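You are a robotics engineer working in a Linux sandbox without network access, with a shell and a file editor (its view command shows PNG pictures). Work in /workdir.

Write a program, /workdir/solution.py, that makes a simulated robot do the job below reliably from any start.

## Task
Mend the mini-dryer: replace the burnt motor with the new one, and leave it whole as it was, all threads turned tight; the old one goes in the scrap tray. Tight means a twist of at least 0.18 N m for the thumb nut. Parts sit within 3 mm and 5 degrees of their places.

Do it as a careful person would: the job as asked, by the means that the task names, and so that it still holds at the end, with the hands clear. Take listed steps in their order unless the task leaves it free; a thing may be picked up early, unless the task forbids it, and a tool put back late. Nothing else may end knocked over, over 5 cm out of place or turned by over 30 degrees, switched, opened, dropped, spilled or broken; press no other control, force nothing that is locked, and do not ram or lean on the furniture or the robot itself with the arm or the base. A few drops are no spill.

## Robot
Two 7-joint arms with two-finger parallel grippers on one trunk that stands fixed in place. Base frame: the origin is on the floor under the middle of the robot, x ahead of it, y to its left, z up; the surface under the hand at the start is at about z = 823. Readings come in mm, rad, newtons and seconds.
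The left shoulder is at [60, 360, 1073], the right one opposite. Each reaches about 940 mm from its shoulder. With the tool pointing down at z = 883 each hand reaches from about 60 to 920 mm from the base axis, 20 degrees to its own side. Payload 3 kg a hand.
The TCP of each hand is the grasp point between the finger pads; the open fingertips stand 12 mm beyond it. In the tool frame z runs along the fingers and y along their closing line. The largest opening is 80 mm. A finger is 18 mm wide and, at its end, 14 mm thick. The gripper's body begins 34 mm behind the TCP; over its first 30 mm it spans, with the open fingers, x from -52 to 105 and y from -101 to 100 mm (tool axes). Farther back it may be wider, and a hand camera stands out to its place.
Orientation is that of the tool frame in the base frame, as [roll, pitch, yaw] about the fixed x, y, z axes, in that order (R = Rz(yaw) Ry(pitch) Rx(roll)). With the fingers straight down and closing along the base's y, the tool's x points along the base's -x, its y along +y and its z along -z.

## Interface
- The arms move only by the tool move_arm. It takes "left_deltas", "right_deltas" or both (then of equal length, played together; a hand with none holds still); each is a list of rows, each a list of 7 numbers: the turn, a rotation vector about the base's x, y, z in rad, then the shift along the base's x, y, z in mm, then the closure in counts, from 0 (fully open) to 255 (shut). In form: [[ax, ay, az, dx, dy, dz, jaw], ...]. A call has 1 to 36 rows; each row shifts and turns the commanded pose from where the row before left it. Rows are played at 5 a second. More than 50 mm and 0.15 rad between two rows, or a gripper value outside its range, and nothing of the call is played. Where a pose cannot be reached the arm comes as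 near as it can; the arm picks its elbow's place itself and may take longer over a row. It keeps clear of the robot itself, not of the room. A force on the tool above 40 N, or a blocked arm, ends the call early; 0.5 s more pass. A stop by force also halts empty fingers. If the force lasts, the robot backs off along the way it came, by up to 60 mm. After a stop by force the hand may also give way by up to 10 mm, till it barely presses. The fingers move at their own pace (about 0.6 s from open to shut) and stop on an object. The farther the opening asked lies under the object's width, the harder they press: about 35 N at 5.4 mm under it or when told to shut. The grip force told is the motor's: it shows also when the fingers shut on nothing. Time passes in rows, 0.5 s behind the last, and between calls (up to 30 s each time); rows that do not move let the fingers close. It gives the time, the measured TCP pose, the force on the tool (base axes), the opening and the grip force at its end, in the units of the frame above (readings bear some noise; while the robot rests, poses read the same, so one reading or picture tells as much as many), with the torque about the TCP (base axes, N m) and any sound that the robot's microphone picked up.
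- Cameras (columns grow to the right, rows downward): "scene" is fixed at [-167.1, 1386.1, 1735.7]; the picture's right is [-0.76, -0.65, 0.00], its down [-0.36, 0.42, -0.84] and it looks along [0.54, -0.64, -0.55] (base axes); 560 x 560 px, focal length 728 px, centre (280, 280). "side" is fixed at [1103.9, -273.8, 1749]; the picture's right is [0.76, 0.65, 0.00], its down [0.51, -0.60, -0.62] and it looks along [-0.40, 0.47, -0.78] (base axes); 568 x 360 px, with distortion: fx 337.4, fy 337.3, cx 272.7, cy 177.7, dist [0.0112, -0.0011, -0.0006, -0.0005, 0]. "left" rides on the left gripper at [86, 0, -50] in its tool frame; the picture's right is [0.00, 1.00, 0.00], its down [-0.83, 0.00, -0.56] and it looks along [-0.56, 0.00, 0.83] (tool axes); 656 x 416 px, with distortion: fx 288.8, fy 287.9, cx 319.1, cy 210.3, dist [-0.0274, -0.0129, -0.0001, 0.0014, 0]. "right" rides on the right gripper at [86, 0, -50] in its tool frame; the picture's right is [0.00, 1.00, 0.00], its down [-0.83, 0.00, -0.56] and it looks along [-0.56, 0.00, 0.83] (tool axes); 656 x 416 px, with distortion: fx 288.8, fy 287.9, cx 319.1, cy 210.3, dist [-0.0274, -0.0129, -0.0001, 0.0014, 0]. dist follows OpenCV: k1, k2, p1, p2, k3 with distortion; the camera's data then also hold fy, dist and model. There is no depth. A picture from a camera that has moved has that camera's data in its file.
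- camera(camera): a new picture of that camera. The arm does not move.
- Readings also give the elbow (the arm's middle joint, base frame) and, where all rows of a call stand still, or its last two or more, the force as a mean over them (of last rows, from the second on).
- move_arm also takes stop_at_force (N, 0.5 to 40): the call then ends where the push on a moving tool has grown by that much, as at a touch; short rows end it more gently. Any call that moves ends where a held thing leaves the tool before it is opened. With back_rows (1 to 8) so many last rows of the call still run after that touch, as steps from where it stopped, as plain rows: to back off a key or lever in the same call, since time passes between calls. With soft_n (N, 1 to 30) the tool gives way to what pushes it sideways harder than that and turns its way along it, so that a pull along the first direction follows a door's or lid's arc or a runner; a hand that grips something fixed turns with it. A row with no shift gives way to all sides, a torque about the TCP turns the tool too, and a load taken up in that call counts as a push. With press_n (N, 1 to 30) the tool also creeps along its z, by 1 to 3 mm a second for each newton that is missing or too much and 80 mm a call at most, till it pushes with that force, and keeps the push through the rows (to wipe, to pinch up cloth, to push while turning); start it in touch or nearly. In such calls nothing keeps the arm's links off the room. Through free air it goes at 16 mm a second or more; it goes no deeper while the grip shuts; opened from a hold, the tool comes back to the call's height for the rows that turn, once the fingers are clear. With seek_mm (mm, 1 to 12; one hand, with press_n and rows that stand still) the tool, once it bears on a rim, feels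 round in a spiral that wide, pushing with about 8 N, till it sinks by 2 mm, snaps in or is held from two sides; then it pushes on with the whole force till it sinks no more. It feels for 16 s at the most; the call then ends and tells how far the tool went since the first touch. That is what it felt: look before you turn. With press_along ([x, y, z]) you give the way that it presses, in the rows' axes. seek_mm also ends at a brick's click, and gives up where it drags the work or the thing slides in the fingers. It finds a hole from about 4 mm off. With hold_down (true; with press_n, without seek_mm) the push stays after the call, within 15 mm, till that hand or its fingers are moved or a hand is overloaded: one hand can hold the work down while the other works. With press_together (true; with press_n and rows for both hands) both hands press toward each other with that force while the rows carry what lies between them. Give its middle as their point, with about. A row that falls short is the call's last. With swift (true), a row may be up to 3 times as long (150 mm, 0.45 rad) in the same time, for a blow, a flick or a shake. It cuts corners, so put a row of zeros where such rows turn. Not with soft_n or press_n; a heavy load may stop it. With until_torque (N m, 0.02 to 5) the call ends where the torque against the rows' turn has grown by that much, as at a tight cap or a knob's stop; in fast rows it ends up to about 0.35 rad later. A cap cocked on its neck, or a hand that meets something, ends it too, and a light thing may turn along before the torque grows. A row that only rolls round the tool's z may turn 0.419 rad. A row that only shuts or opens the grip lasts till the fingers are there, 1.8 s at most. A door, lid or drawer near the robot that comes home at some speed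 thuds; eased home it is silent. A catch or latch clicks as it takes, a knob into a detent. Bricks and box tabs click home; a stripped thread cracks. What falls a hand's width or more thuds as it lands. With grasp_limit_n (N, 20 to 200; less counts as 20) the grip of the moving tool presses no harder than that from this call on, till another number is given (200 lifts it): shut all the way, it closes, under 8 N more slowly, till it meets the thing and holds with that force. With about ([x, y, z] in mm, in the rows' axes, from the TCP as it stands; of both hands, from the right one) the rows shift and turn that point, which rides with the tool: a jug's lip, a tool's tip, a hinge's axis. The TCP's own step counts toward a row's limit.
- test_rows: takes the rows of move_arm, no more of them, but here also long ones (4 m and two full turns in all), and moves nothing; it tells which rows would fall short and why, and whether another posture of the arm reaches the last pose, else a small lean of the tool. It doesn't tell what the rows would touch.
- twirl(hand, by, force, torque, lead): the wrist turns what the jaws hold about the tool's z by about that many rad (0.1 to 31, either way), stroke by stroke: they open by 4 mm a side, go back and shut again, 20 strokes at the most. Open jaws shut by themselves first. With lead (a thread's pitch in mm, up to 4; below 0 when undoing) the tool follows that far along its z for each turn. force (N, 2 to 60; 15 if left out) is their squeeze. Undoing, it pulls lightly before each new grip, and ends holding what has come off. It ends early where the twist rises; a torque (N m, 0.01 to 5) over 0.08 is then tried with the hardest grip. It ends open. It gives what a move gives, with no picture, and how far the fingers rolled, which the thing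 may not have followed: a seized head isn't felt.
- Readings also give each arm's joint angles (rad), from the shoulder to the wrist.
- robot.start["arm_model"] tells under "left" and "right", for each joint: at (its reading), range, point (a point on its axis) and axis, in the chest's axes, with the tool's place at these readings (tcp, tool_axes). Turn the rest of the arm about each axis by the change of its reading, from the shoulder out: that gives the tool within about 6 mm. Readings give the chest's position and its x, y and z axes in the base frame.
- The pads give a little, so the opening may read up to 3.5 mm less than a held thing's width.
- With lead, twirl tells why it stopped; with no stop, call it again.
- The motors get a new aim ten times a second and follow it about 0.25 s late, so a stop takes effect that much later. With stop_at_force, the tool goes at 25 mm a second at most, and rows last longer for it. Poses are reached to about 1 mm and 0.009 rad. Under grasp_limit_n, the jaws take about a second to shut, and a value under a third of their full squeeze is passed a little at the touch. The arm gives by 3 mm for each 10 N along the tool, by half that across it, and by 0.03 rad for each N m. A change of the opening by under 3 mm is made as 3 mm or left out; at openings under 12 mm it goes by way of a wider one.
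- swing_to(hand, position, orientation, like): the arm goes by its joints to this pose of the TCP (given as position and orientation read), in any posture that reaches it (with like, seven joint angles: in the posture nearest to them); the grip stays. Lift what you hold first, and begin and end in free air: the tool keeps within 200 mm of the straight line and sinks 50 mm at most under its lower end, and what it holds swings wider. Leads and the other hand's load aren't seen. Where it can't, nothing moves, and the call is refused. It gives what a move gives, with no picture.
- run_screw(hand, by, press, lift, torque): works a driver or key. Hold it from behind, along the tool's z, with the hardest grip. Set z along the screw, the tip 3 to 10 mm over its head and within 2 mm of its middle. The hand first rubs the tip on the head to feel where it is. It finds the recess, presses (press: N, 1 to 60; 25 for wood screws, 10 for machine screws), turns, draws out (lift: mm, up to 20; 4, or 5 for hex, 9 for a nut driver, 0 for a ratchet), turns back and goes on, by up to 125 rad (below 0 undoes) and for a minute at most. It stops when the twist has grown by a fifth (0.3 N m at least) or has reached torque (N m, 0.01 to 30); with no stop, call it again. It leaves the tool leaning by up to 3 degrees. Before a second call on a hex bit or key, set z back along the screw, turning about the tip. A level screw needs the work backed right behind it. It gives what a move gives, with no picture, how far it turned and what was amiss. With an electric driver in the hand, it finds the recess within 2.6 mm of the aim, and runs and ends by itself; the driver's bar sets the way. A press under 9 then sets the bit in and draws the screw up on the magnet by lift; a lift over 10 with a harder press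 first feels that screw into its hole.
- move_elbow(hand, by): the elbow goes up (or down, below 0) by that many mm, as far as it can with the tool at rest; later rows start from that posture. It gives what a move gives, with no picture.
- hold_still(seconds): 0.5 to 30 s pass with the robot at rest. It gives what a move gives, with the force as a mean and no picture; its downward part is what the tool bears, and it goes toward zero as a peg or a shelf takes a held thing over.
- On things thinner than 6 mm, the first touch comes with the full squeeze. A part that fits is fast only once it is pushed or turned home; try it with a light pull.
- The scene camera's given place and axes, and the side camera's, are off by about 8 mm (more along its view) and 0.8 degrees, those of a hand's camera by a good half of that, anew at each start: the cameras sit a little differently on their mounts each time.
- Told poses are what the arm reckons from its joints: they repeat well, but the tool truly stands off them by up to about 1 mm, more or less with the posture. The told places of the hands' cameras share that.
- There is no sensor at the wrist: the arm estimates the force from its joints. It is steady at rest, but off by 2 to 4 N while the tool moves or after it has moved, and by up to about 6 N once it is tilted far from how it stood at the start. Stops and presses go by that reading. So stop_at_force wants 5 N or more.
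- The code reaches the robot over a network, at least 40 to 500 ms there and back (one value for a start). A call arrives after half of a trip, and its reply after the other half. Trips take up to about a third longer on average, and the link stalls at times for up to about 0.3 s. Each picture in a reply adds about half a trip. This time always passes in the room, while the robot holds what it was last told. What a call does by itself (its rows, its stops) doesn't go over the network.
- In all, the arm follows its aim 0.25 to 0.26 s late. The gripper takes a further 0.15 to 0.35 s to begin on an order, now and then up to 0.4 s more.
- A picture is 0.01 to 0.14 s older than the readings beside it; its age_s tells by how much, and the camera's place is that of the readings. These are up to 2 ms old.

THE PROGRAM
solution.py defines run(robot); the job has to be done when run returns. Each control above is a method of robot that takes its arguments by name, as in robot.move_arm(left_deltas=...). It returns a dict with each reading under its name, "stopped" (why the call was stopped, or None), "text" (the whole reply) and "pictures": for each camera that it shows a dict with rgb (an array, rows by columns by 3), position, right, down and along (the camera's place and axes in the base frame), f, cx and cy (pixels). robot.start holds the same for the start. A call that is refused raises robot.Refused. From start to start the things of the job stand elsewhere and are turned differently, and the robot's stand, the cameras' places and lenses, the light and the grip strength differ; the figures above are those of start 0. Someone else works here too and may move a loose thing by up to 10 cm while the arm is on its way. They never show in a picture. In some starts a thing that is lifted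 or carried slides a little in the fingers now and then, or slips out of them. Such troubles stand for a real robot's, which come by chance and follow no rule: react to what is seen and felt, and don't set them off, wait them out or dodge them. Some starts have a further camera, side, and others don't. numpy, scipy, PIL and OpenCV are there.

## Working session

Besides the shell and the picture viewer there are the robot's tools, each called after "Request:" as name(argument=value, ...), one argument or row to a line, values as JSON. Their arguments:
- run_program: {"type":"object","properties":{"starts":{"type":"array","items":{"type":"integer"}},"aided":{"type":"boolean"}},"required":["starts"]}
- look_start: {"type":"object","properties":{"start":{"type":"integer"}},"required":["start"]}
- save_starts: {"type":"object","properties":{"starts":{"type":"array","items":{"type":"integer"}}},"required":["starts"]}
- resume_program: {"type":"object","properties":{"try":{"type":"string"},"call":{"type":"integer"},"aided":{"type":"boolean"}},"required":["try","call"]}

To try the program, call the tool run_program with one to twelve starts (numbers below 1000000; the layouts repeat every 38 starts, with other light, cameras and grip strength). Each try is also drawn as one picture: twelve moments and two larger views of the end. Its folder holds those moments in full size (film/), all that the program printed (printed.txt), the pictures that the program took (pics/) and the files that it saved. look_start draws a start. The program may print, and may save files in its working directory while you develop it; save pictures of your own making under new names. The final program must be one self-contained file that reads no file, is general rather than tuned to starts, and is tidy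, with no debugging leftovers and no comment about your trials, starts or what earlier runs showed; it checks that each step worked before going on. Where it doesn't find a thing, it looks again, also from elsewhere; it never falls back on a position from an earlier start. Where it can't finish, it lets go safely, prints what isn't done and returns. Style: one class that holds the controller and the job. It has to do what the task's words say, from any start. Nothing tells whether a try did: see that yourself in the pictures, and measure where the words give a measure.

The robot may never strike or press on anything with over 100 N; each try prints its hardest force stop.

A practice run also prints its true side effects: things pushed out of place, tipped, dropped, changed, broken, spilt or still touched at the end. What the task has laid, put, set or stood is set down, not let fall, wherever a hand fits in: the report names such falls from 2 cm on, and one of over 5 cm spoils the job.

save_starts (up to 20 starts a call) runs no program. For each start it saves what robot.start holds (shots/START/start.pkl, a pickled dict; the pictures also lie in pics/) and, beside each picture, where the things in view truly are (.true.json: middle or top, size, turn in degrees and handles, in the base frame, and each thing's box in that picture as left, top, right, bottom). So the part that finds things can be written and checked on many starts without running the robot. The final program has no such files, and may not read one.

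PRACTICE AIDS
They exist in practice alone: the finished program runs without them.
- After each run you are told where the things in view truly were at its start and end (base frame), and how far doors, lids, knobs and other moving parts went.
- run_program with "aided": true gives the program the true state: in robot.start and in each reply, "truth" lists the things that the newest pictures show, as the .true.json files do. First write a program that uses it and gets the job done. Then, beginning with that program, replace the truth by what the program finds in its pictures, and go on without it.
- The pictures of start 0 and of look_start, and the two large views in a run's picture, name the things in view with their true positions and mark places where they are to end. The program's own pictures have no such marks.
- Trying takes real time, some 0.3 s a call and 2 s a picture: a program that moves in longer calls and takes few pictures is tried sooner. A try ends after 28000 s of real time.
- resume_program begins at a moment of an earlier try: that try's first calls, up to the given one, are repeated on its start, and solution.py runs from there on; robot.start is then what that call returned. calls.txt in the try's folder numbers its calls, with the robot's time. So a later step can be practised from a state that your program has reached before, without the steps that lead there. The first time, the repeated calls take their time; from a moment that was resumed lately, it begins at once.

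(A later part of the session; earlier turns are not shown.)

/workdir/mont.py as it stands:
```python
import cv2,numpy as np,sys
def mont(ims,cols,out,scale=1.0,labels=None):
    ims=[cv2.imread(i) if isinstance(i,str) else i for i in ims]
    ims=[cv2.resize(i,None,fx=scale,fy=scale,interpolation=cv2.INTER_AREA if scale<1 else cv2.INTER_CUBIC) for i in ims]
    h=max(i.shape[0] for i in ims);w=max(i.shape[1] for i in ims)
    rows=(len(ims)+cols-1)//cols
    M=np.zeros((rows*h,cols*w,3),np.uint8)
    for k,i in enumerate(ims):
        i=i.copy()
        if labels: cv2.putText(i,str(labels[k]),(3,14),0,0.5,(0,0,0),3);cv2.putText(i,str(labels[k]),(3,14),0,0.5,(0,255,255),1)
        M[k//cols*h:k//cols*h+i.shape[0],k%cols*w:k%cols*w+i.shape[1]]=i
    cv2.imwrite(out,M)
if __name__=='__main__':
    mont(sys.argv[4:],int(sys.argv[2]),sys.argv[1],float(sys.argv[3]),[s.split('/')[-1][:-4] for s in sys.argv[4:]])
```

View /tmp/a.png

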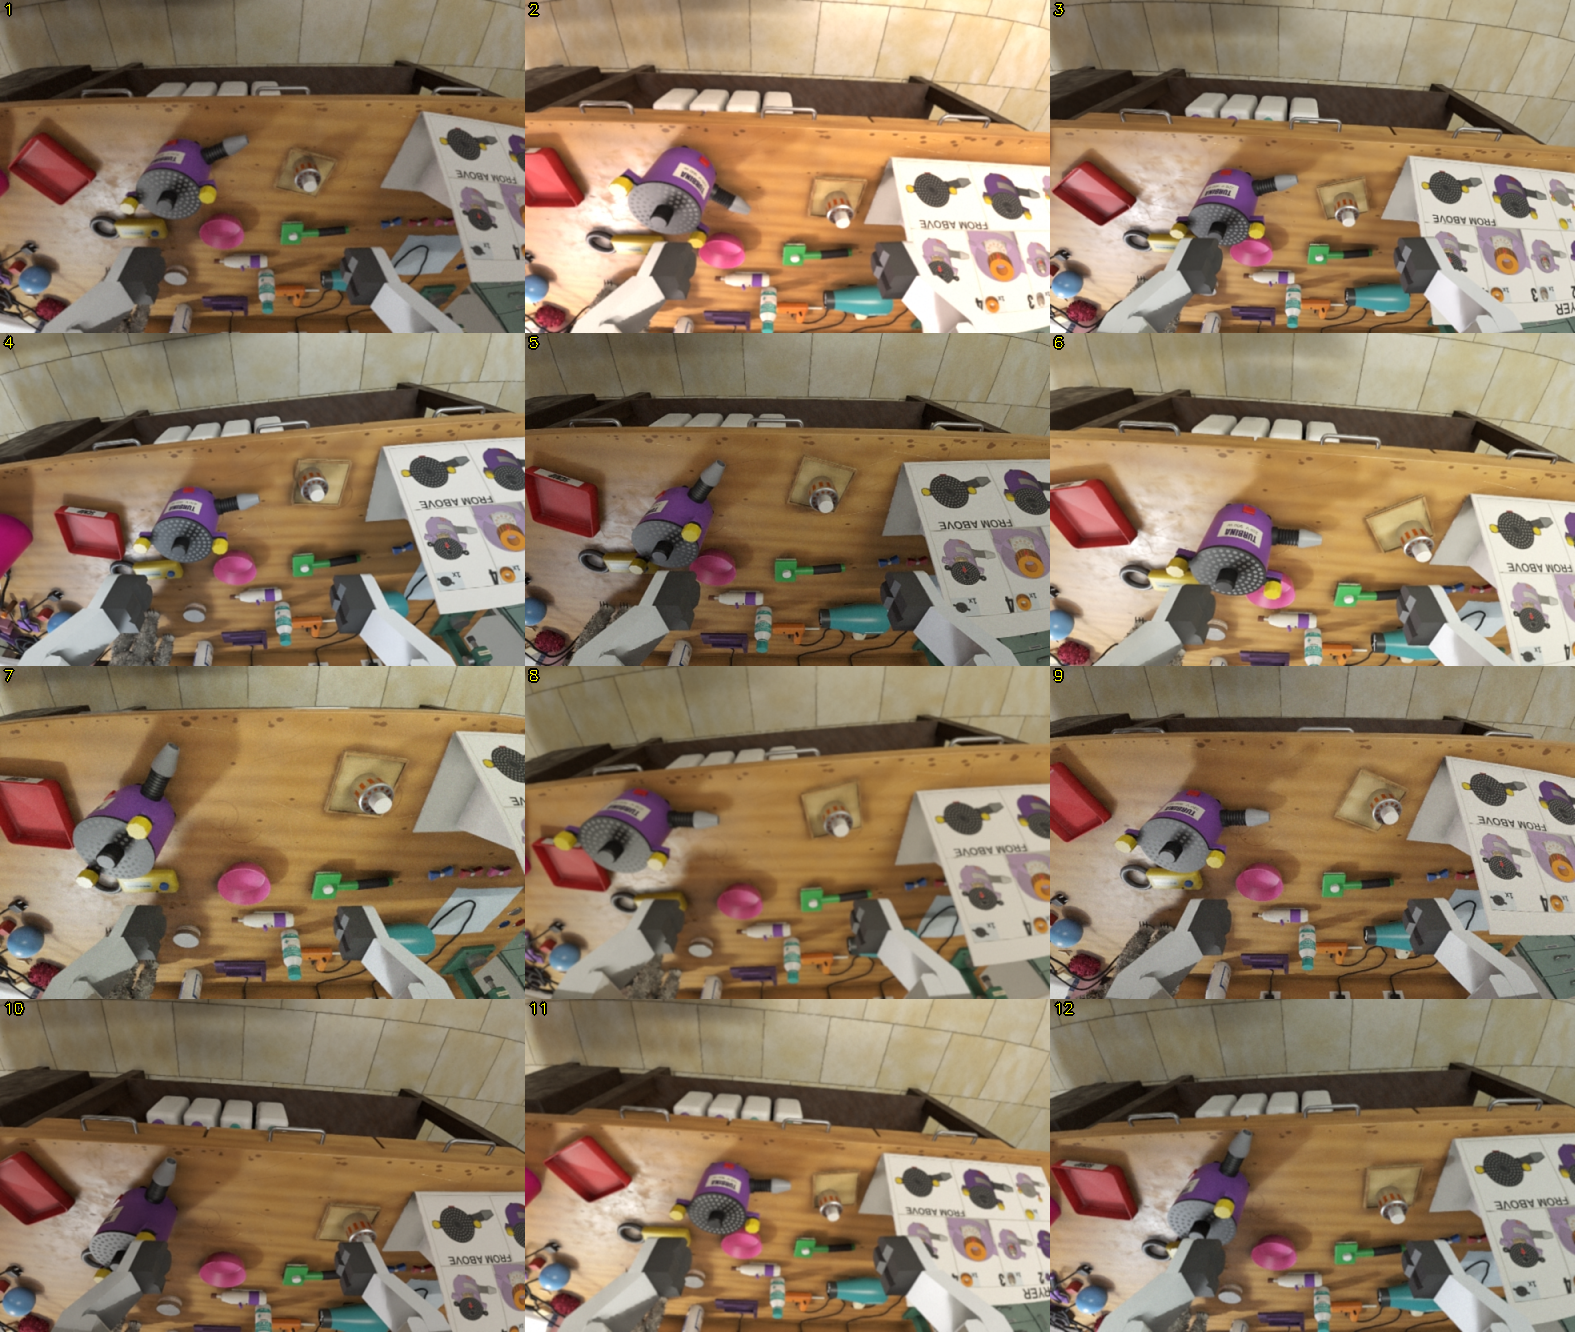

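View /tmp/b.png

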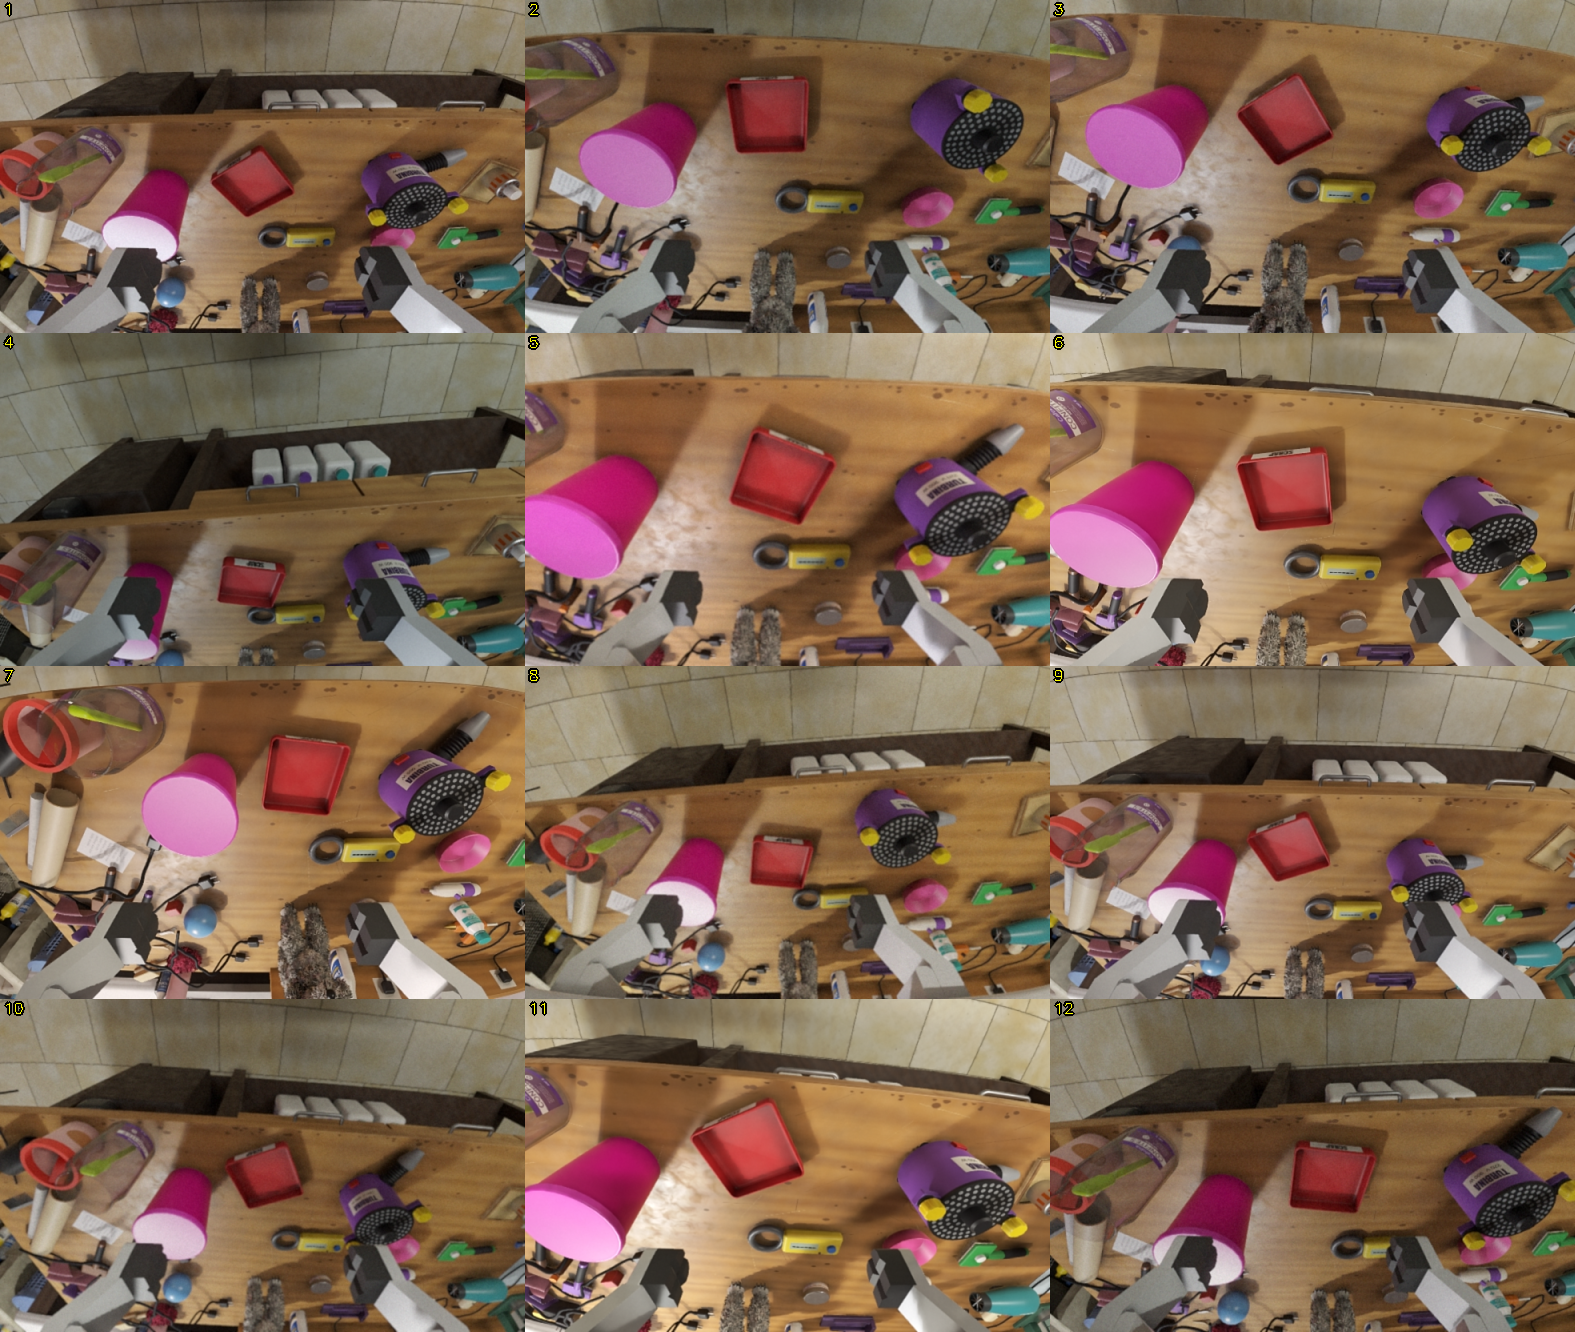

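```bash
cd /workdir; mkdir -p dev; cat > dev/base.py <<'E'
import time, json
import numpy as np, cv2
from scipy.spatial.transform import Rotation as Rot

DOWN = np.diag([-1.0, 1.0, -1.0])
def Rz(a): return Rot.from_rotvec([0,0,a]).as_matrix()
def Ry(a): return Rot.from_rotvec([0,a,0]).as_matrix()
rad=np.radians
class X:
    def __init__(s, robot):
        s.r=robot; s.st=robot.start; s.jaw={'left':0,'right':0}; s.truth=robot.start.get('truth')
    def pos(s,h): return np.array(s.st[h+'_position'],float)
    def rot(s,h): return Rot.from_euler('xyz',s.st[h+'_orientation']).as_matrix()
    def show(s,h,tag=''):
        t=s.st
        print(tag,'t',t['clock'],'p',t[h+'_position'],'o',t[h+'_orientation'],'F',t[h+'_wrist_force'],'M',t[h+'_moment'],'gap',t[h+'_finger_gap'],t[h+'_finger_force'],'stop',t['stopped'],'pics',list(t.get('pictures',{})))
        ex=[l for l in t['text'].split('\n') if not l.startswith(('left_','right_','clock','chest'))]
        if ex: print('    >>',' | '.join(ex))
    def call(s,name,**k):
        s.st=getattr(s.r,name)(**k)
        if s.st.get('truth'): s.truth=s.st['truth']
        return s.st
    def go(s,h,p=None,R=None,jaw=None,step=40,**k):
        p0,R0=s.pos(h),s.rot(h)
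        p=p0 if p is None else np.array(p,float); R=R0 if R is None else R
        if jaw is not None: s.jaw[h]=jaw
        rv=Rot.from_matrix(R@R0.T).as_rotvec(); d=p-p0
        n=int(max(1,np.ceil(np.linalg.norm(d)/step),np.ceil(np.linalg.norm(rv)/0.14)))
        rows=[[*(rv/n),*(d/n),s.jaw[h]]]*n
        for i in range(0,n,36):
            s.call('move_arm',**{h+'_deltas':[[float(x) for x in r] for r in rows[i:i+36]]},**k)
            if s.st['stopped']: break
        s.show(h,'go')
    def grip(s,h,jaw,**k):
        s.jaw[h]=jaw
        s.call('move_arm',**{h+'_deltas':[[0,0,0,0,0,0,jaw]]*3},**k); s.show(h,'grip')
    def pic(s,h):
        r=s.r.camera(camera=h)
        if r.get('truth'): s.truth=r['truth']
        return r
    def T(s,name): return [t for t in s.truth if t['name']==name and 'centre' in t]
    def view(s,h,target,dist,yaw=0,tilt=0):
        R=Rz(yaw)@Ry(tilt)@DOWN
        along=R@np.array([-0.5625,0,0.8268])
        s.go(h,np.array(target)-along*dist-R@np.array([86,0,-50]),R)
        return s.pic(h)
E
cat > dev/e1.py <<'E'
def run(robot):
    x=X(robot)
    print([m for m in dir(robot) if not m.startswith('_')])
    print(x.truth)
    g=np.array(x.T('intake grille')[0]['centre']); m=np.array(x.T('new motor')[0]['centre']); n=[np.array(t['centre']) for t in x.T('thumb nut')]
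    x.go('right',[450,-400,1200])
    for tgt in ([854,95,950],[820,95,950],[800,95,950],[860,360,950],[880,360,950]):
        d=np.array(tgt)-x.pos('left')
        r=robot.test_rows(left_deltas=[[0,0,0,*map(float,d),0]])
        print(tgt,{k:v for k,v in r.items() if k!='pictures'})
    r=x.view('left',g,220)
    print({k:v for k,v in r.items() if k!='pictures'})
    x.view('left',n[0],130)
    x.view('left',g,220,0,rad(30))
    x.view('left',g,220,rad(60),0)
    x.view('left',g,200,0,rad(-30))
    x.go('left',[550,400,1100],DOWN)
    x.view('left',m,160)
    x.view('left',m,160,0,rad(-30))
    x.view('left',m,180,0,rad(30))
    x.go('left',[550,500,1150],DOWN)
    x.view('left',[720,800,930],330,0,rad(-20))
E
cat dev/base.py dev/e1.py > solution.py
```

```text
(no output)
```

Request:
run_program(
  starts=[0],
  aided=true,
)

```text
start 0: the program ran to its end; ended at 29 s after 26 calls; force stops 0; side effects: none; picture: runs/003_start0/film.png
truly, at the start (base frame, mm): dryer housing middle [685.0, 132.0, 888.0], turned -47.0 degrees; new motor middle [703.0, 469.0, 867.0], turned -123.0 degrees; intake grille middle [709.0, 110.0, 946.0], turned -47.0 degrees; thumb nut middle [658.0, 164.0, 949.0], turned -47.0 degrees; thumb nut middle [759.0, 56.0, 949.0], turned -47.0 degrees; scrap tray top [709.0, -148.0, 827.0], turned -91.0 degrees; scrap tray middle [709.0, -148.0, 838.0], turned -91.0 degrees; magenta tub middle [755.0, -313.0, 900.0], turned -88.0 degrees; dog toothbrush middle [633.0, -423.0, 905.0], turned -101.0 degrees; clear jar middle [642.0, -427.0, 909.0], turned -98.0 degrees; spare part board middle [703.0, 469.0, 829.0], turned -123.0 degrees
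truly, at the end (base frame, mm): dryer housing middle [685.0, 132.0, 888.0], turned -47.0 degrees; new motor middle [703.0, 469.0, 867.0], turned -123.0 degrees; intake grille middle [709.0, 110.0, 946.0], turned -47.0 degrees; thumb nut middle [658.0, 164.0, 949.0], turned -47.0 degrees; thumb nut middle [759.0, 56.0, 949.0], turned -47.0 degrees; scrap tray top [709.0, -148.0, 827.0], turned -91.0 degrees; dryer leaflet middle [699.0, 842.0, 955.0], turned -90.0 degrees; dog toothbrush middle [633.0, -423.0, 905.0], turned -101.0 degrees; clear jar middle [642.0, -427.0, 909.0], turned -98.0 degrees; red spatula middle [653.0, -535.0, 876.0], turned -98.0 degrees; pink tub middle [650.0, -535.0, 875.0], turned -98.0 degrees; hair bow middle [877.0, 798.0, 829.0], turned -78.0 degrees; magenta tub middle [755.0, -313.0, 900.0], turned -88.0 degrees; hair bow middle [875.0, 873.0, 829.0], turned -88.0 degrees; hair bow middle [880.0, 724.0, 829.0], turned -68.0 degrees
truly, parts that move: chip reader button slides from 0 (shut) to 4 (open) mm: -0 at the start, -0 to -0 on the way, -0 at the end; ribbon drawer slides from 0 (shut) to 328 (open) mm: 0 at the start, 0 to 0 on the way, 0 at the end; slicker release button slides from 0 (shut) to 4 (open) mm: -0 at the start, -0 to -0 on the way, -0 at the end; comb drawer slides from 0 (shut) to 328 (open) mm: 0 at the start, 0 to 0 on the way, 0 at the end; nail grinder switch turns from 0 (shut) to 50 (open) degrees: -0 at the start, -0 to -0 on the way, -0 at the end
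p_z': [823.0, 927.0]}, {'name': 'ribbon drawer', 'centre': [793.0, 1.0, 688.0], 'handles': [[584.0, -6.0, 702.0]], 'moves': 'slides', 'axis': [-1.0, -0.03, 0.0], 'now': 0.0, 'shut_open': [0.0, 328.0]}, {'name': 'magenta tub', 'centre': [755.0, -313.0, 900.0], 'size': [140.0, 140.0, 155.0], 'yaw': -88.0, 'tilt': 0, 'foot_top_z': [823.0, 978.0]}]}
go t 7.3 p [671.3, 164.2, 1007.0] o [-3.139, 0.0, -3.141] F [-0.8, -0.3, -0.3] M [-0.21, -0.1, 0.15] gap 80.1 0.0 stop None pics []
    >> left joints allow a turn about the tool's z of: [4.538, -1.745]
go t 9.1 p [720.0, 126.5, 1057.2] o [-3.14, -0.365, -3.141] F [-0.5, -0.2, 0.4] M [-0.15, -0.05, -0.04] gap 80.1 0.0 stop None pics []
    >> left hand out of reach, approached as far as the arm can: row 3 (row 3: the arm is stretched; short by 6.0 mm and 0.035 rad) | left joints allow a turn about the tool's z of: [4.014, -1.745]
go t 11.5 p [690.8, 77.9, 1078.3] o [3.14, 0.0, -2.094] F [-0.7, 0.5, -0.4] M [-0.14, 0.04, 0.06] gap 80.1 0.1 stop None pics []
    >> left joints allow a turn about the tool's z of: [5.411, -0.698]
go t 14.9 p [628.4, 110.5, 1032.1] o [3.138, 0.52, 3.14] F [-0.9, 0.4, 0.8] M [-0.05, 0.01, 0.21] gap 80.1 0.1 stop None pics []
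    >> left joints allow a turn about the tool's z of: [4.538, -1.222]
go t 17.4 p [549.1, 400.4, 1100.1] o [-3.14, 0.007, 3.138] F [-1.6, -0.4, 0.3] M [-0.1, -0.09, 0.1] gap 80.1 0.1 stop None pics []
    >> left joints allow a turn about the tool's z of: [3.665, -2.094]
go t 19.2 p [699.6, 469.1, 948.8] o [-3.14, -0.004, -3.138] F [-1.9, 0.3, -0.1] M [-0.21, -0.12, 0.17] gap 80.1 0.0 stop None pics []
    >> left joints allow a turn about the tool's z of: [4.014, -2.793]
go t 21.0 p [658.8, 469.1, 936.4] o [3.136, 0.523, 3.136] F [-1.9, 0.1, 0.5] M [-0.04, -0.04, 0.11] gap 80.1 0.0 stop None pics []
    >> left joints allow a turn about the tool's z of: [4.363, -3.142]
go t 23.5 p [739.0, 469.4, 959.8] o [3.135, -0.508, -3.138] F [-0.3, -0.4, 0.2] M [0.0, 0.13, 0.23] gap 80.1 0.0 stop None pics []
    >> left joints allow a turn about the tool's z of: [3.491, -2.269]
go t 26.1 p [549.0, 499.7, 1149.6] o [-3.133, 0.003, 3.14] F [-0.3, 0.1, -0.8] M [-0.17, 0.01, 0.21] gap 80.1 0.1 stop None pics []
    >> left joints allow a turn about the tool's z of: [3.491, -2.269]
go t 28.4 p [550.1, 799.9, 1107.0] o [3.138, 0.349, 3.138] F [-1.2, -0.5, 1.0] M [-0.06, 0.0, 0.07] gap 80.1 0.0 stop None pics []
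    >> left joints allow a turn about the tool's z of: [2.618, -3.316]
```

```bash
cd /workdir; ls -R runs/003_start0; cut -c1-700 runs/003_start0/printed.txt | head -12; cat runs/003_start0/calls.txt | head -10; grep -o "{'name': '[a-z ]*'[^}]*}" runs/003_start0/printed.txt | sort -u | cut -c1-220
```

```text
runs/003_start0:
calls.txt
film
film.png
pics
printed.txt
solution.py

runs/003_start0/film:
00_0s.png
01_0s.png
02_5s.png
03_5s.png
04_12s.png
05_12s.png
06_17s.png
07_17s.png
08_24s.png
09_24s.png
10_29s.png
11_29s.png

runs/003_start0/pics:
000_left.json
000_left.png
000_right.json
000_right.png
000_scene.json
000_scene.png
000_side.json
000_side.png
009_left.json
009_left.png
011_left.json
011_left.png
013_left.json
013_left.png
016_left.json
016_left.png
018_left.json
018_left.png
022_left.json
022_left.png
024_left.json
024_left.png
027_left.json
027_left.png
030_left.json
030_left.png
['Refused', 'start']
[{'name': 'dryer housing', 'centre': [685.0, 132.0, 888.0], 'size': [235.0, 122.0, 130.0], 'yaw': -47.0, 'tilt': 0, 'foot_top_z': [823.0, 953.0]}, {'name': 'new motor', 'centre': [703.0, 469.0, 867.0], 'size': [53.0, 53.0, 72.0], 'yaw': -123.0, 'tilt': 0, 'foot_top_z': [831.0, 903.0]}, {'name': 'intake grille', 'centre': [709.0, 110.0, 946.0], 'size': [172.0, 118.0, 37.0], 'yaw': -47.0, 'tilt': 0, 'foot_top_z': [928.0, 965.0]}, {'name': 'thumb nut', 'centre': [658.0, 164.0, 949.0], 'size': [28.0, 28.0, 19.0], 'yaw': -47.0, 'tilt': 0, 'foot_top_z': [940.0, 959.0]}, {'name': 'thumb nut', 'centre': [759.0, 56.0, 949.0], 'size': [28.0, 28.0, 19.0], 'yaw': -47.0, 'tilt': 0, 'foot_top_z': [940.0, 
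go t 2.2 p [449.7, -400.3, 1200.0] o [3.14, 0.002, -3.14] F [1.5, 0.1, -3.0] M [-0.1, -0.06, -0.06] gap 80.1 0.1 stop None pics []
    >> right joints allow a turn about the tool's z of: [2.269, -4.712]
[854, 95, 950] {'stopped': None, 'text': 'left hand would fall short: row 1 (row 1: the arm is stretched; short by 49.0 mm and 0.0 rad; no clear posture reaches the last pose from here; it does with the tool turned by [0.0, -0.524, 0.0] rad about the base axes)', 'left hand would fall short': 'row 1 (row 1: the arm is stretched; short by 49.0 mm and 0.0 rad; no clear posture reaches the last pose from here; it does with the tool turned by [0.0, -0.524, 0.0] rad about the base axes)', 'truth': [{'name': 'dryer housing', 'centre': [685.0, 132.0, 888.0], 'size': [235.0, 122.0, 130.0], 'yaw': -47.0, 'tilt': 0, 'foot_top_z': [823.0, 953.0]}, {'name': 'new motor', 'centre': [703.0, 469.0, 867.0], 
[820, 95, 950] {'stopped': None, 'text': 'every row is in reach', 'every row is in reach': '', 'truth': [{'name': 'dryer housing', 'centre': [685.0, 132.0, 888.0], 'size': [235.0, 122.0, 130.0], 'yaw': -47.0, 'tilt': 0, 'foot_top_z': [823.0, 953.0]}, {'name': 'new motor', 'centre': [703.0, 469.0, 867.0], 'size': [53.0, 53.0, 72.0], 'yaw': -123.0, 'tilt': 0, 'foot_top_z': [831.0, 903.0]}, {'name': 'intake grille', 'centre': [709.0, 110.0, 946.0], 'size': [172.0, 118.0, 37.0], 'yaw': -47.0, 'tilt': 0, 'foot_top_z': [928.0, 965.0]}, {'name': 'thumb nut', 'centre': [658.0, 164.0, 949.0], 'size': [28.0, 28.0, 19.0], 'yaw': -47.0, 'tilt': 0, 'foot_top_z': [940.0, 959.0]}, {'name': 'thumb nut', 'ce
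[800, 95, 950] {'stopped': None, 'text': 'every row is in reach', 'every row is in reach': '', 'truth': [{'name': 'dryer housing', 'centre': [685.0, 132.0, 888.0], 'size': [235.0, 122.0, 130.0], 'yaw': -47.0, 'tilt': 0, 'foot_top_z': [823.0, 953.0]}, {'name': 'new motor', 'centre': [703.0, 469.0, 867.0], 'size': [53.0, 53.0, 72.0], 'yaw': -123.0, 'tilt': 0, 'foot_top_z': [831.0, 903.0]}, {'name': 'intake grille', 'centre': [709.0, 110.0, 946.0], 'size': [172.0, 118.0, 37.0], 'yaw': -47.0, 'tilt': 0, 'foot_top_z': [928.0, 965.0]}, {'name': 'thumb nut', 'centre': [658.0, 164.0, 949.0], 'size': [28.0, 28.0, 19.0], 'yaw': -47.0, 'tilt': 0, 'foot_top_z': [940.0, 959.0]}, {'name': 'thumb nut', 'ce
[860, 360, 950] {'stopped': None, 'text': 'every row is in reach', 'every row is in reach': '', 'truth': [{'name': 'dryer housing', 'centre': [685.0, 132.0, 888.0], 'size': [235.0, 122.0, 130.0], 'yaw': -47.0, 'tilt': 0, 'foot_top_z': [823.0, 953.0]}, {'name': 'new motor', 'centre': [703.0, 469.0, 867.0], 'size': [53.0, 53.0, 72.0], 'yaw': -123.0, 'tilt': 0, 'foot_top_z': [831.0, 903.0]}, {'name': 'intake grille', 'centre': [709.0, 110.0, 946.0], 'size': [172.0, 118.0, 37.0], 'yaw': -47.0, 'tilt': 0, 'foot_top_z': [928.0, 965.0]}, {'name': 'thumb nut', 'centre': [658.0, 164.0, 949.0], 'size': [28.0, 28.0, 19.0], 'yaw': -47.0, 'tilt': 0, 'foot_top_z': [940.0, 959.0]}, {'name': 'thumb nut', 'c
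[880, 360, 950] {'stopped': None, 'text': 'left hand would fall short: row 1 (row 1: the arm is stretched; short by 24.0 mm and 0.0 rad; no clear posture reaches the last pose from here; it does with the tool turned by [0.367, -0.367, 0.0] rad about the base axes)', 'left hand would fall short': 'row 1 (row 1: the arm is stretched; short by 24.0 mm and 0.0 rad; no clear posture reaches the last pose from here; it does with the tool turned by [0.367, -0.367, 0.0] rad about the base axes)', 'truth': [{'name': 'dryer housing', 'centre': [685.0, 132.0, 888.0], 'size': [235.0, 122.0, 130.0], 'yaw': -47.0, 'tilt': 0, 'foot_top_z': [823.0, 953.0]}, {'name': 'new motor', 'centre': [703.0, 469.0, 867
go t 5.1 p [670.9, 108.9, 1077.8] o [3.14, 0.0, -3.14] F [-1.2, 0.7, 0.6] M [-0.44, 0.03, 0.16] gap 80.1 0.0 stop None pics []
    >> left joints allow a turn about the tool's z of: [4.538, -1.745]
{'stopped': None, 'text': 'taken', 'taken': '', 'truth': [{'name': 'dryer housing', 'centre': [685.0, 132.0, 888.0], 'size': [235.0, 122.0, 130.0], 'yaw': -47.0, 'tilt': 0, 'foot_top_z': [823.0, 953.0]}, {'name': 'new motor', 'centre': [703.0, 469.0, 867.0], 'size': [53.0, 53.0, 72.0], 'yaw': -123.0, 'tilt': 0, 'foot_top_z': [831.0, 903.0]}, {'name': 'intake grille', 'centre': [709.0, 110.0, 946.0], 'size': [172.0, 118.0, 37.0], 'yaw': -47.0, 'tilt': 0, 'foot_top_z': [928.0, 965.0]}, {'name': 'thumb nut', 'centre': [658.0, 164.0, 949.0], 'size': [28.0, 28.0, 19.0], 'yaw': -47.0, 'tilt': 0, 'foot_top_z': [940.0, 959.0]}, {'name': 'thumb nut', 'centre': [759.0, 56.0, 949.0], 'size': [28.0, 28.
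1 2.2 s move_arm
2 2.3 s test_rows
3 2.5 s test_rows
4 2.6 s test_rows
5 2.8 s test_rows
6 2.9 s test_rows
7 5.1 s move_arm
8 5.2 s camera
9 7.3 s move_arm
10 7.4 s camera
{'name': 'bow dish', 'centre': [905.0, 274.0, 841.0], 'size': [116.0, 110.0, 36.0], 'yaw': -88.0, 'tilt': 0, 'foot_top_z': [823.0, 859.0]}
{'name': 'chip reader button', 'centre': [911.0, 96.0, 853.0], 'handles': [[911.0, 96.0, 857.0]], 'moves': 'slides', 'axis': [0.0, 0.0, -1.0], 'now': -0.0, 'shut_open': [0.0, 4.0]}
{'name': 'chip reader', 'centre': [914.0, 15.0, 836.0], 'size': [209.0, 88.0, 26.0], 'yaw': -88.0, 'tilt': 0, 'foot_top_z': [823.0, 849.0]}
{'name': 'clear jar', 'centre': [642.0, -427.0, 909.0], 'size': [104.0, 99.0, 172.0], 'yaw': -98.0, 'tilt': 0, 'foot_top_z': [823.0, 995.0]}
{'name': 'dog toothbrush', 'centre': [633.0, -423.0, 905.0], 'size': [26.0, 12.0, 159.0], 'yaw': -101.0, 'tilt': 16, 'foot_top_z': [826.0, 983.0]}
{'name': 'dryer housing', 'centre': [685.0, 132.0, 888.0], 'size': [235.0, 122.0, 130.0], 'yaw': -47.0, 'tilt': 0, 'foot_top_z': [823.0, 953.0]}
{'name': 'intake grille', 'centre': [709.0, 110.0, 946.0], 'size': [172.0, 118.0, 37.0], 'yaw': -47.0, 'tilt': 0, 'foot_top_z': [928.0, 965.0]}
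{'name': 'magenta tub', 'centre': [755.0, -313.0, 900.0], 'size': [140.0, 140.0, 155.0], 'yaw': -88.0, 'tilt': 0, 'foot_top_z': [823.0, 978.0]}
{'name': 'new motor', 'centre': [703.0, 469.0, 867.0], 'size': [53.0, 53.0, 72.0], 'yaw': -123.0, 'tilt': 0, 'foot_top_z': [831.0, 903.0]}
{'name': 'pink tub', 'centre': [650.0, -535.0, 875.0], 'size': [98.0, 93.0, 104.0], 'yaw': -98.0, 'tilt': 0, 'foot_top_z': [823.0, 927.0]}
{'name': 'red spatula', 'centre': [653.0, -535.0, 876.0], 'size': [30.0, 6.0, 122.0], 'yaw': -98.0, 'tilt': 38, 'foot_top_z': [827.0, 926.0]}
{'name': 'ribbon drawer', 'centre': [793.0, 1.0, 688.0], 'handles': [[584.0, -6.0, 702.0]], 'moves': 'slides', 'axis': [-1.0, -0.03, 0.0], 'now': 0.0, 'shut_open': [0.0, 328.0]}
{'name': 'scrap tray', 'centre': [709.0, -148.0, 838.0], 'size': [140.0, 140.0, 30.0], 'yaw': -91.0, 'tilt': 0, 'foot_top_z': [823.0, 853.0]}
{'name': 'scrap tray', 'top': [709.0, -148.0, 827.0], 'size': [134.0, 134.0], 'yaw': -91.0}
{'name': 'spare part board', 'centre': [703.0, 469.0, 829.0], 'size': [110.0, 110.0, 12.0], 'yaw': -123.0, 'tilt': 0, 'foot_top_z': [823.0, 835.0]}
{'name': 'thumb nut', 'centre': [658.0, 164.0, 949.0], 'size': [28.0, 28.0, 19.0], 'yaw': -47.0, 'tilt': 0, 'foot_top_z': [940.0, 959.0]}
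{'name': 'thumb nut', 'centre': [759.0, 56.0, 949.0], 'size': [28.0, 28.0, 19.0], 'yaw': -47.0, 'tilt': 0, 'foot_top_z': [940.0, 959.0]}
```

```bash
cd /workdir; python3 mont.py /tmp/a.png 3 1 $(ls runs/003_start0/pics/*left.png | grep -v 000_)
```

```text
(no output)
```

View /tmp/a.png

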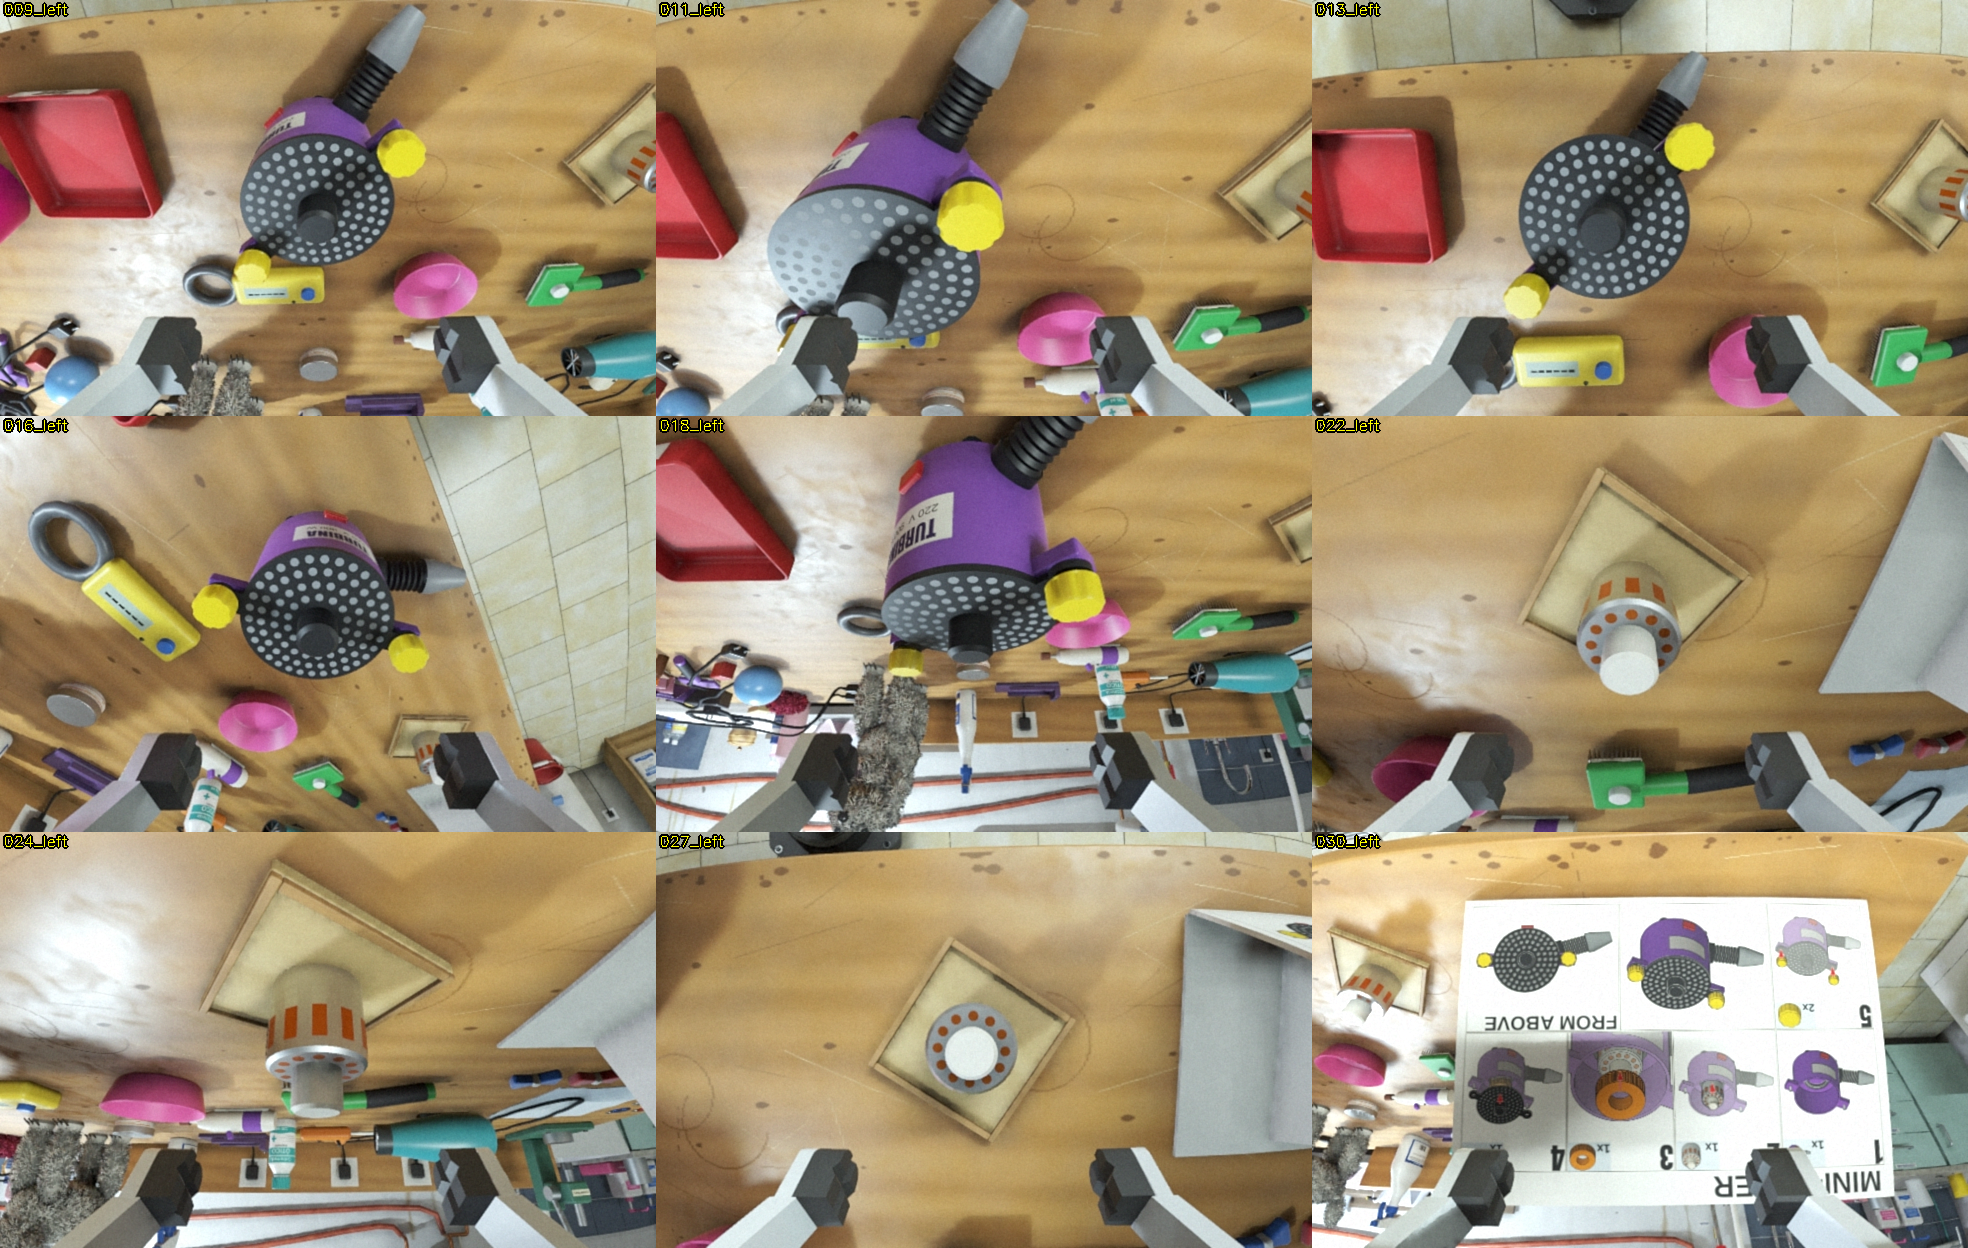

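```bash
cd /workdir; sed -i "s/ex=\[l for l in t\['text'\].split('\\\\n') if not l.startswith(('left_','right_','clock','chest'))\]/ex=[l for l in t['text'].split('\\\\n') if not l.startswith(('left_','right_','clock','chest')) and 'joints allow' not in l]/; s/,'pics',list(t.get('pictures',{})))/)/" dev/base.py; cat > dev/e2.py <<'E'
def run(robot):
    x=X(robot)
    g=np.array(x.T('intake grille')[0]['centre']); m=np.array(x.T('new motor')[0]['centre']); n=[np.array(t['centre']) for t in x.T('thumb nut')]
    def tr():
        x.pic('left')
        print('   T',[(t['name'][:9],t['centre'],t['yaw'],t['tilt']) for t in x.truth if t['name'] in('thumb nut','dryer housing','intake grille')])
    x.go('right',[450,-400,1200])
    x.go('left',n[0]+[0,0,60],DOWN,jaw=100)
    x.go('left',n[0]+[0,0,4],DOWN,step=15)
    tr()
    for i in range(8):
        x.call('twirl',hand='left',by=-3.14,force=20,lead=-2); x.show('left','twirl')
        tr()
        if x.st['left_finger_force']>3: break
    x.jaw['left']=255
    x.go('left',x.pos('left')+[0,0,40],step=5,stop_at_force=10)
    tr()
    x.go('left',n[0]+[20,0,80],DOWN)
    tr()
    x.view('right',x.pos('left')-[0,0,30],260,rad(90),rad(-45))
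E
cat dev/base.py dev/e2.py > solution.py
```

```text
(no output)
```

Request:
run_program(
  starts=[0],
  aided=true,
)

```text
start 0: the program ran to its end; ended at 189 s after 26 calls; force stops 0; side effects: none; picture: runs/004_start0/film.png
truly, at the start (base frame, mm): dryer housing middle [685.0, 132.0, 888.0], turned -47.0 degrees; new motor middle [703.0, 469.0, 867.0], turned -123.0 degrees; intake grille middle [709.0, 110.0, 946.0], turned -47.0 degrees; thumb nut middle [658.0, 164.0, 949.0], turned -47.0 degrees; thumb nut middle [759.0, 56.0, 949.0], turned -47.0 degrees; scrap tray top [709.0, -148.0, 827.0], turned -91.0 degrees; scrap tray middle [709.0, -148.0, 838.0], turned -91.0 degrees; magenta tub middle [755.0, -313.0, 900.0], turned -88.0 degrees; dog toothbrush middle [633.0, -423.0, 905.0], turned -101.0 degrees; clear jar middle [642.0, -427.0, 909.0], turned -98.0 degrees; spare part board middle [703.0, 469.0, 829.0], turned -123.0 degrees
truly, at the end (base frame, mm): dryer housing middle [740.0, 170.0, 888.0], turned -171.0 degrees; new motor middle [703.0, 469.0, 867.0], turned -123.0 degrees; intake grille middle [708.0, 162.0, 946.0], turned -171.0 degrees; thumb nut middle [781.0, 174.0, 953.0], turned -104.0 degrees; thumb nut middle [635.0, 151.0, 949.0], turned -171.0 degrees; scrap tray top [709.0, -148.0, 827.0], turned -91.0 degrees; dog toothbrush middle [633.0, -423.0, 905.0], turned -101.0 degrees; chip reader button middle [911.0, 96.0, 853.0], slid to -0.0 (shut 0.0, open 4.0); bow dish middle [905.0, 274.0, 841.0], turned -88.0 degrees; clear jar middle [642.0, -427.0, 909.0], turned -98.0 degrees; chip reader middle [914.0, 15.0, 836.0], turned -88.0 degrees; magenta tub middle [755.0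, -313.0, 900.0], turned -88.0 degrees; spare part board middle [703.0, 469.0, 829.0], turned -123.0 degrees; scrap tray middle [709.0, -148.0, 838.0], turned -91.0 degrees; ribbon drawer middle [793.0, 1.0, 688.0], slid to 0.0 (shut 0.0, open 328.0); red spatula middle [653.0, -535.0, 876.0], turned -98.0 degrees
truly, parts that move: chip reader button slides from 0 (shut) to 4 (open) mm: -0 at the start, -0 to -0 on the way, -0 at the end; ribbon drawer slides from 0 (shut) to 328 (open) mm: 0 at the start, 0 to 0 on the way, 0 at the end; comb drawer slides from 0 (shut) to 328 (open) mm: 0 at the start, 0 to 0 on the way, 0 at the end; slicker release button slides from 0 (shut) to 4 (open) mm: -0 at the start, -0 to -0 on the way, -0 at the end
64.0, 952.0], 120.0, 0), ('thumb nut', [758.0, 55.0, 949.0], -47.0, 0)]
twirl t 142.8 p [657.5, 163.1, 954.9] o [3.141, 0.002, -2.108] F [-1.3, 1.0, -0.5] M [-0.33, -0.18, -0.04] gap 41.7 0.0 stop None
    >> fingers rolled: -3.142 | strokes: 2
   T [('dryer hou', [685.0, 132.0, 888.0], -47.0, 0), ('intake gr', [708.0, 110.0, 946.0], -47.0, 0), ('thumb nut', [658.0, 164.0, 952.0], -59.0, 0), ('thumb nut', [758.0, 55.0, 949.0], -47.0, 0)]
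twirl t 163.4 p [658.2, 164.1, 955.3] o [-3.141, -0.002, -2.109] F [-0.7, -0.2, -0.6] M [-0.23, -0.09, 0.03] gap 41.7 0.1 stop None
    >> fingers rolled: -3.142 | strokes: 2
   T [('dryer hou', [685.0, 132.0, 888.0], -47.0, 0), ('intake gr', [708.0, 110.0, 946.0], -47.0, 0), ('thumb nut', [658.0, 164.0, 953.0], 121.0, 0), ('thumb nut', [758.0, 55.0, 949.0], -47.0, 0)]
twirl t 183.4 p [657.3, 162.5, 955.8] o [-3.137, 0.002, -2.107] F [-1.6, -0.5, 0.0] M [-0.1, 0.07, 0.17] gap 41.7 0.0 stop None
    >> fingers rolled: -3.142 | strokes: 2
   T [('dryer hou', [685.0, 132.0, 888.0], -47.0, 0), ('intake gr', [708.0, 110.0, 946.0], -47.0, 0), ('thumb nut', [658.0, 164.0, 953.0], -59.0, 0), ('thumb nut', [758.0, 55.0, 949.0], -47.0, 0)]
go t 184.9 p [654.7, 164.1, 958.3] o [-3.14, 0.0, -2.107] F [-9.3, 2.7, 1.1] M [-0.22, -0.04, 0.12] gap 26.7 35.4 stop stopped in row 4 (left hand): the force on the tool changed by as much as was asked; the commanded pose now lies on the row's line, as far along as the tool got
    >> stopped in row 4 (left hand): the force on the tool changed by as much as was asked; the commanded pose now lies on the row's line, as far along as the tool got
   T [('dryer hou', [682.0, 134.0, 888.0], -47.0, 0), ('intake gr', [706.0, 112.0, 946.0], -47.0, 0), ('thumb nut', [655.0, 166.0, 953.0], -59.0, 0), ('thumb nut', [757.0, 58.0, 949.0], -47.0, 0)]
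go t 187.3 p [679.6, 160.4, 1028.0] o [-3.135, 0.009, -3.14] F [-2.8, -3.4, -21.5] M [0.24, -0.05, 0.26] gap 28.5 35.2 stop None
   T [('dryer hou', [684.0, 157.0, 944.0], -113.0, 29), ('intake gr', [658.0, 106.0, 979.0], -113.0, 29), ('thumb nut', [681.0, 163.0, 1021.0], -106.0, 29), ('thumb nut', [631.0, 46.0, 946.0], -113.0, 29)]
go t 188.9 p [511.0, -292.3, 1166.5] o [3.011, 0.189, -2.758] F [-1.6, -0.2, -0.3] M [-0.15, -0.25, -0.03] gap 80.1 0.0 stop stopped in row 4 (left hand): the held thing left the tool; the commanded pose is now the measured one
    >> stopped in row 4 (left hand): the held thing left the tool; the commanded pose is now the measured one
```

```bash
cd /workdir; head -12 runs/004_start0/printed.txt | cut -c1-250; tail -8 runs/004_start0/calls.txt;  cat > dev/e2.py <<'E'
def run(robot):
    x=X(robot)
    def tr():
        x.pic('left')
        print('   T',[(t['name'][:9],t['centre'],t['yaw'],t['tilt']) for t in x.truth if t['name'] in('thumb nut','dryer housing','intake grille')])
    for i in range(4):
        x.call('twirl',hand='left',by=-20,force=20,lead=-1); x.show('left','twirl')
        tr()
        if x.st['left_finger_force']>3: break
    else: return
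    x.jaw['left']=255
    x.go('left',x.pos('left')+[0,0,40],step=5,stop_at_force=10)
    if x.st['stopped']: return
    tr()
    x.go('left',[678,164,1010],DOWN)
    tr()
    x.view('right',x.pos('left')-[0,0,30],260,rad(70),rad(-45))
E
cat dev/base.py dev/e2.py > solution.py
```

```text
go t 2.2 p [449.7, -400.3, 1200.0] o [3.14, 0.002, -3.14] F [1.5, 0.1, -3.0] M [-0.1, -0.06, -0.06] gap 80.1 0.1 stop None
go t 4.4 p [658.0, 163.3, 1008.9] o [3.141, 0.0, -3.141] F [-0.7, -1.0, -1.2] M [-0.15, 0.09, 0.18] gap 48.9 0.2 stop None
go t 5.9 p [657.8, 164.2, 952.7] o [3.141, 0.0, -3.141] F [-1.0, 0.1, -0.7] M [-0.24, 0.04, 0.09] gap 48.9 0.1 stop None
   T [('dryer hou', [685.0, 132.0, 888.0], -47.0, 0), ('intake gr', [709.0, 110.0, 946.0], -47.0, 0), ('thumb nut', [658.0, 164.0, 949.0], -47.0, 0), ('thumb nut', [759.0, 56.0, 949.0], -47.0, 0)]
twirl t 33.2 p [658.0, 163.7, 952.5] o [3.142, 0.0, -2.107] F [-0.4, 0.1, 0.3] M [-0.19, 0.07, 0.03] gap 42.9 0.0 stop None
    >> fingers rolled: -3.142 | strokes: 3
   T [('dryer hou', [685.0, 132.0, 888.0], -47.0, 0), ('intake gr', [708.0, 110.0, 946.0], -47.0, 0), ('thumb nut', [658.0, 164.0, 950.0], 120.0, 0), ('thumb nut', [758.0, 55.0, 949.0], -47.0, 0)]
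twirl t 63.6 p [657.9, 164.0, 953.1] o [3.141, 0.0, -2.114] F [-1.5, -0.4, -0.5] M [-0.11, -0.03, 0.18] gap 41.7 0.0 stop None
    >> fingers rolled: -3.142 | strokes: 3
   T [('dryer hou', [685.0, 132.0, 888.0], -47.0, 0), ('intake gr', [708.0, 110.0, 946.0], -47.0, 0), ('thumb nut', [658.0, 164.0, 950.0], -60.0, 0), ('thumb nut', [758.0, 55.0, 949.0], -47.0, 0)]
twirl t 82.9 p [657.7, 163.7, 953.5] o [3.141, 0.0, -2.112] F [-1.6, 0.1, 0.2] M [-0.27, -0.19, 0.22] gap 41.7 0.1 stop None
    >> fingers rolled: -3.142 | strokes: 2
19 183.4 s twirl
20 183.5 s camera
21 184.9 s move_arm
22 185.0 s camera
23 187.3 s move_arm
24 187.4 s camera
25 188.9 s move_arm
26 189.0 s camera
```

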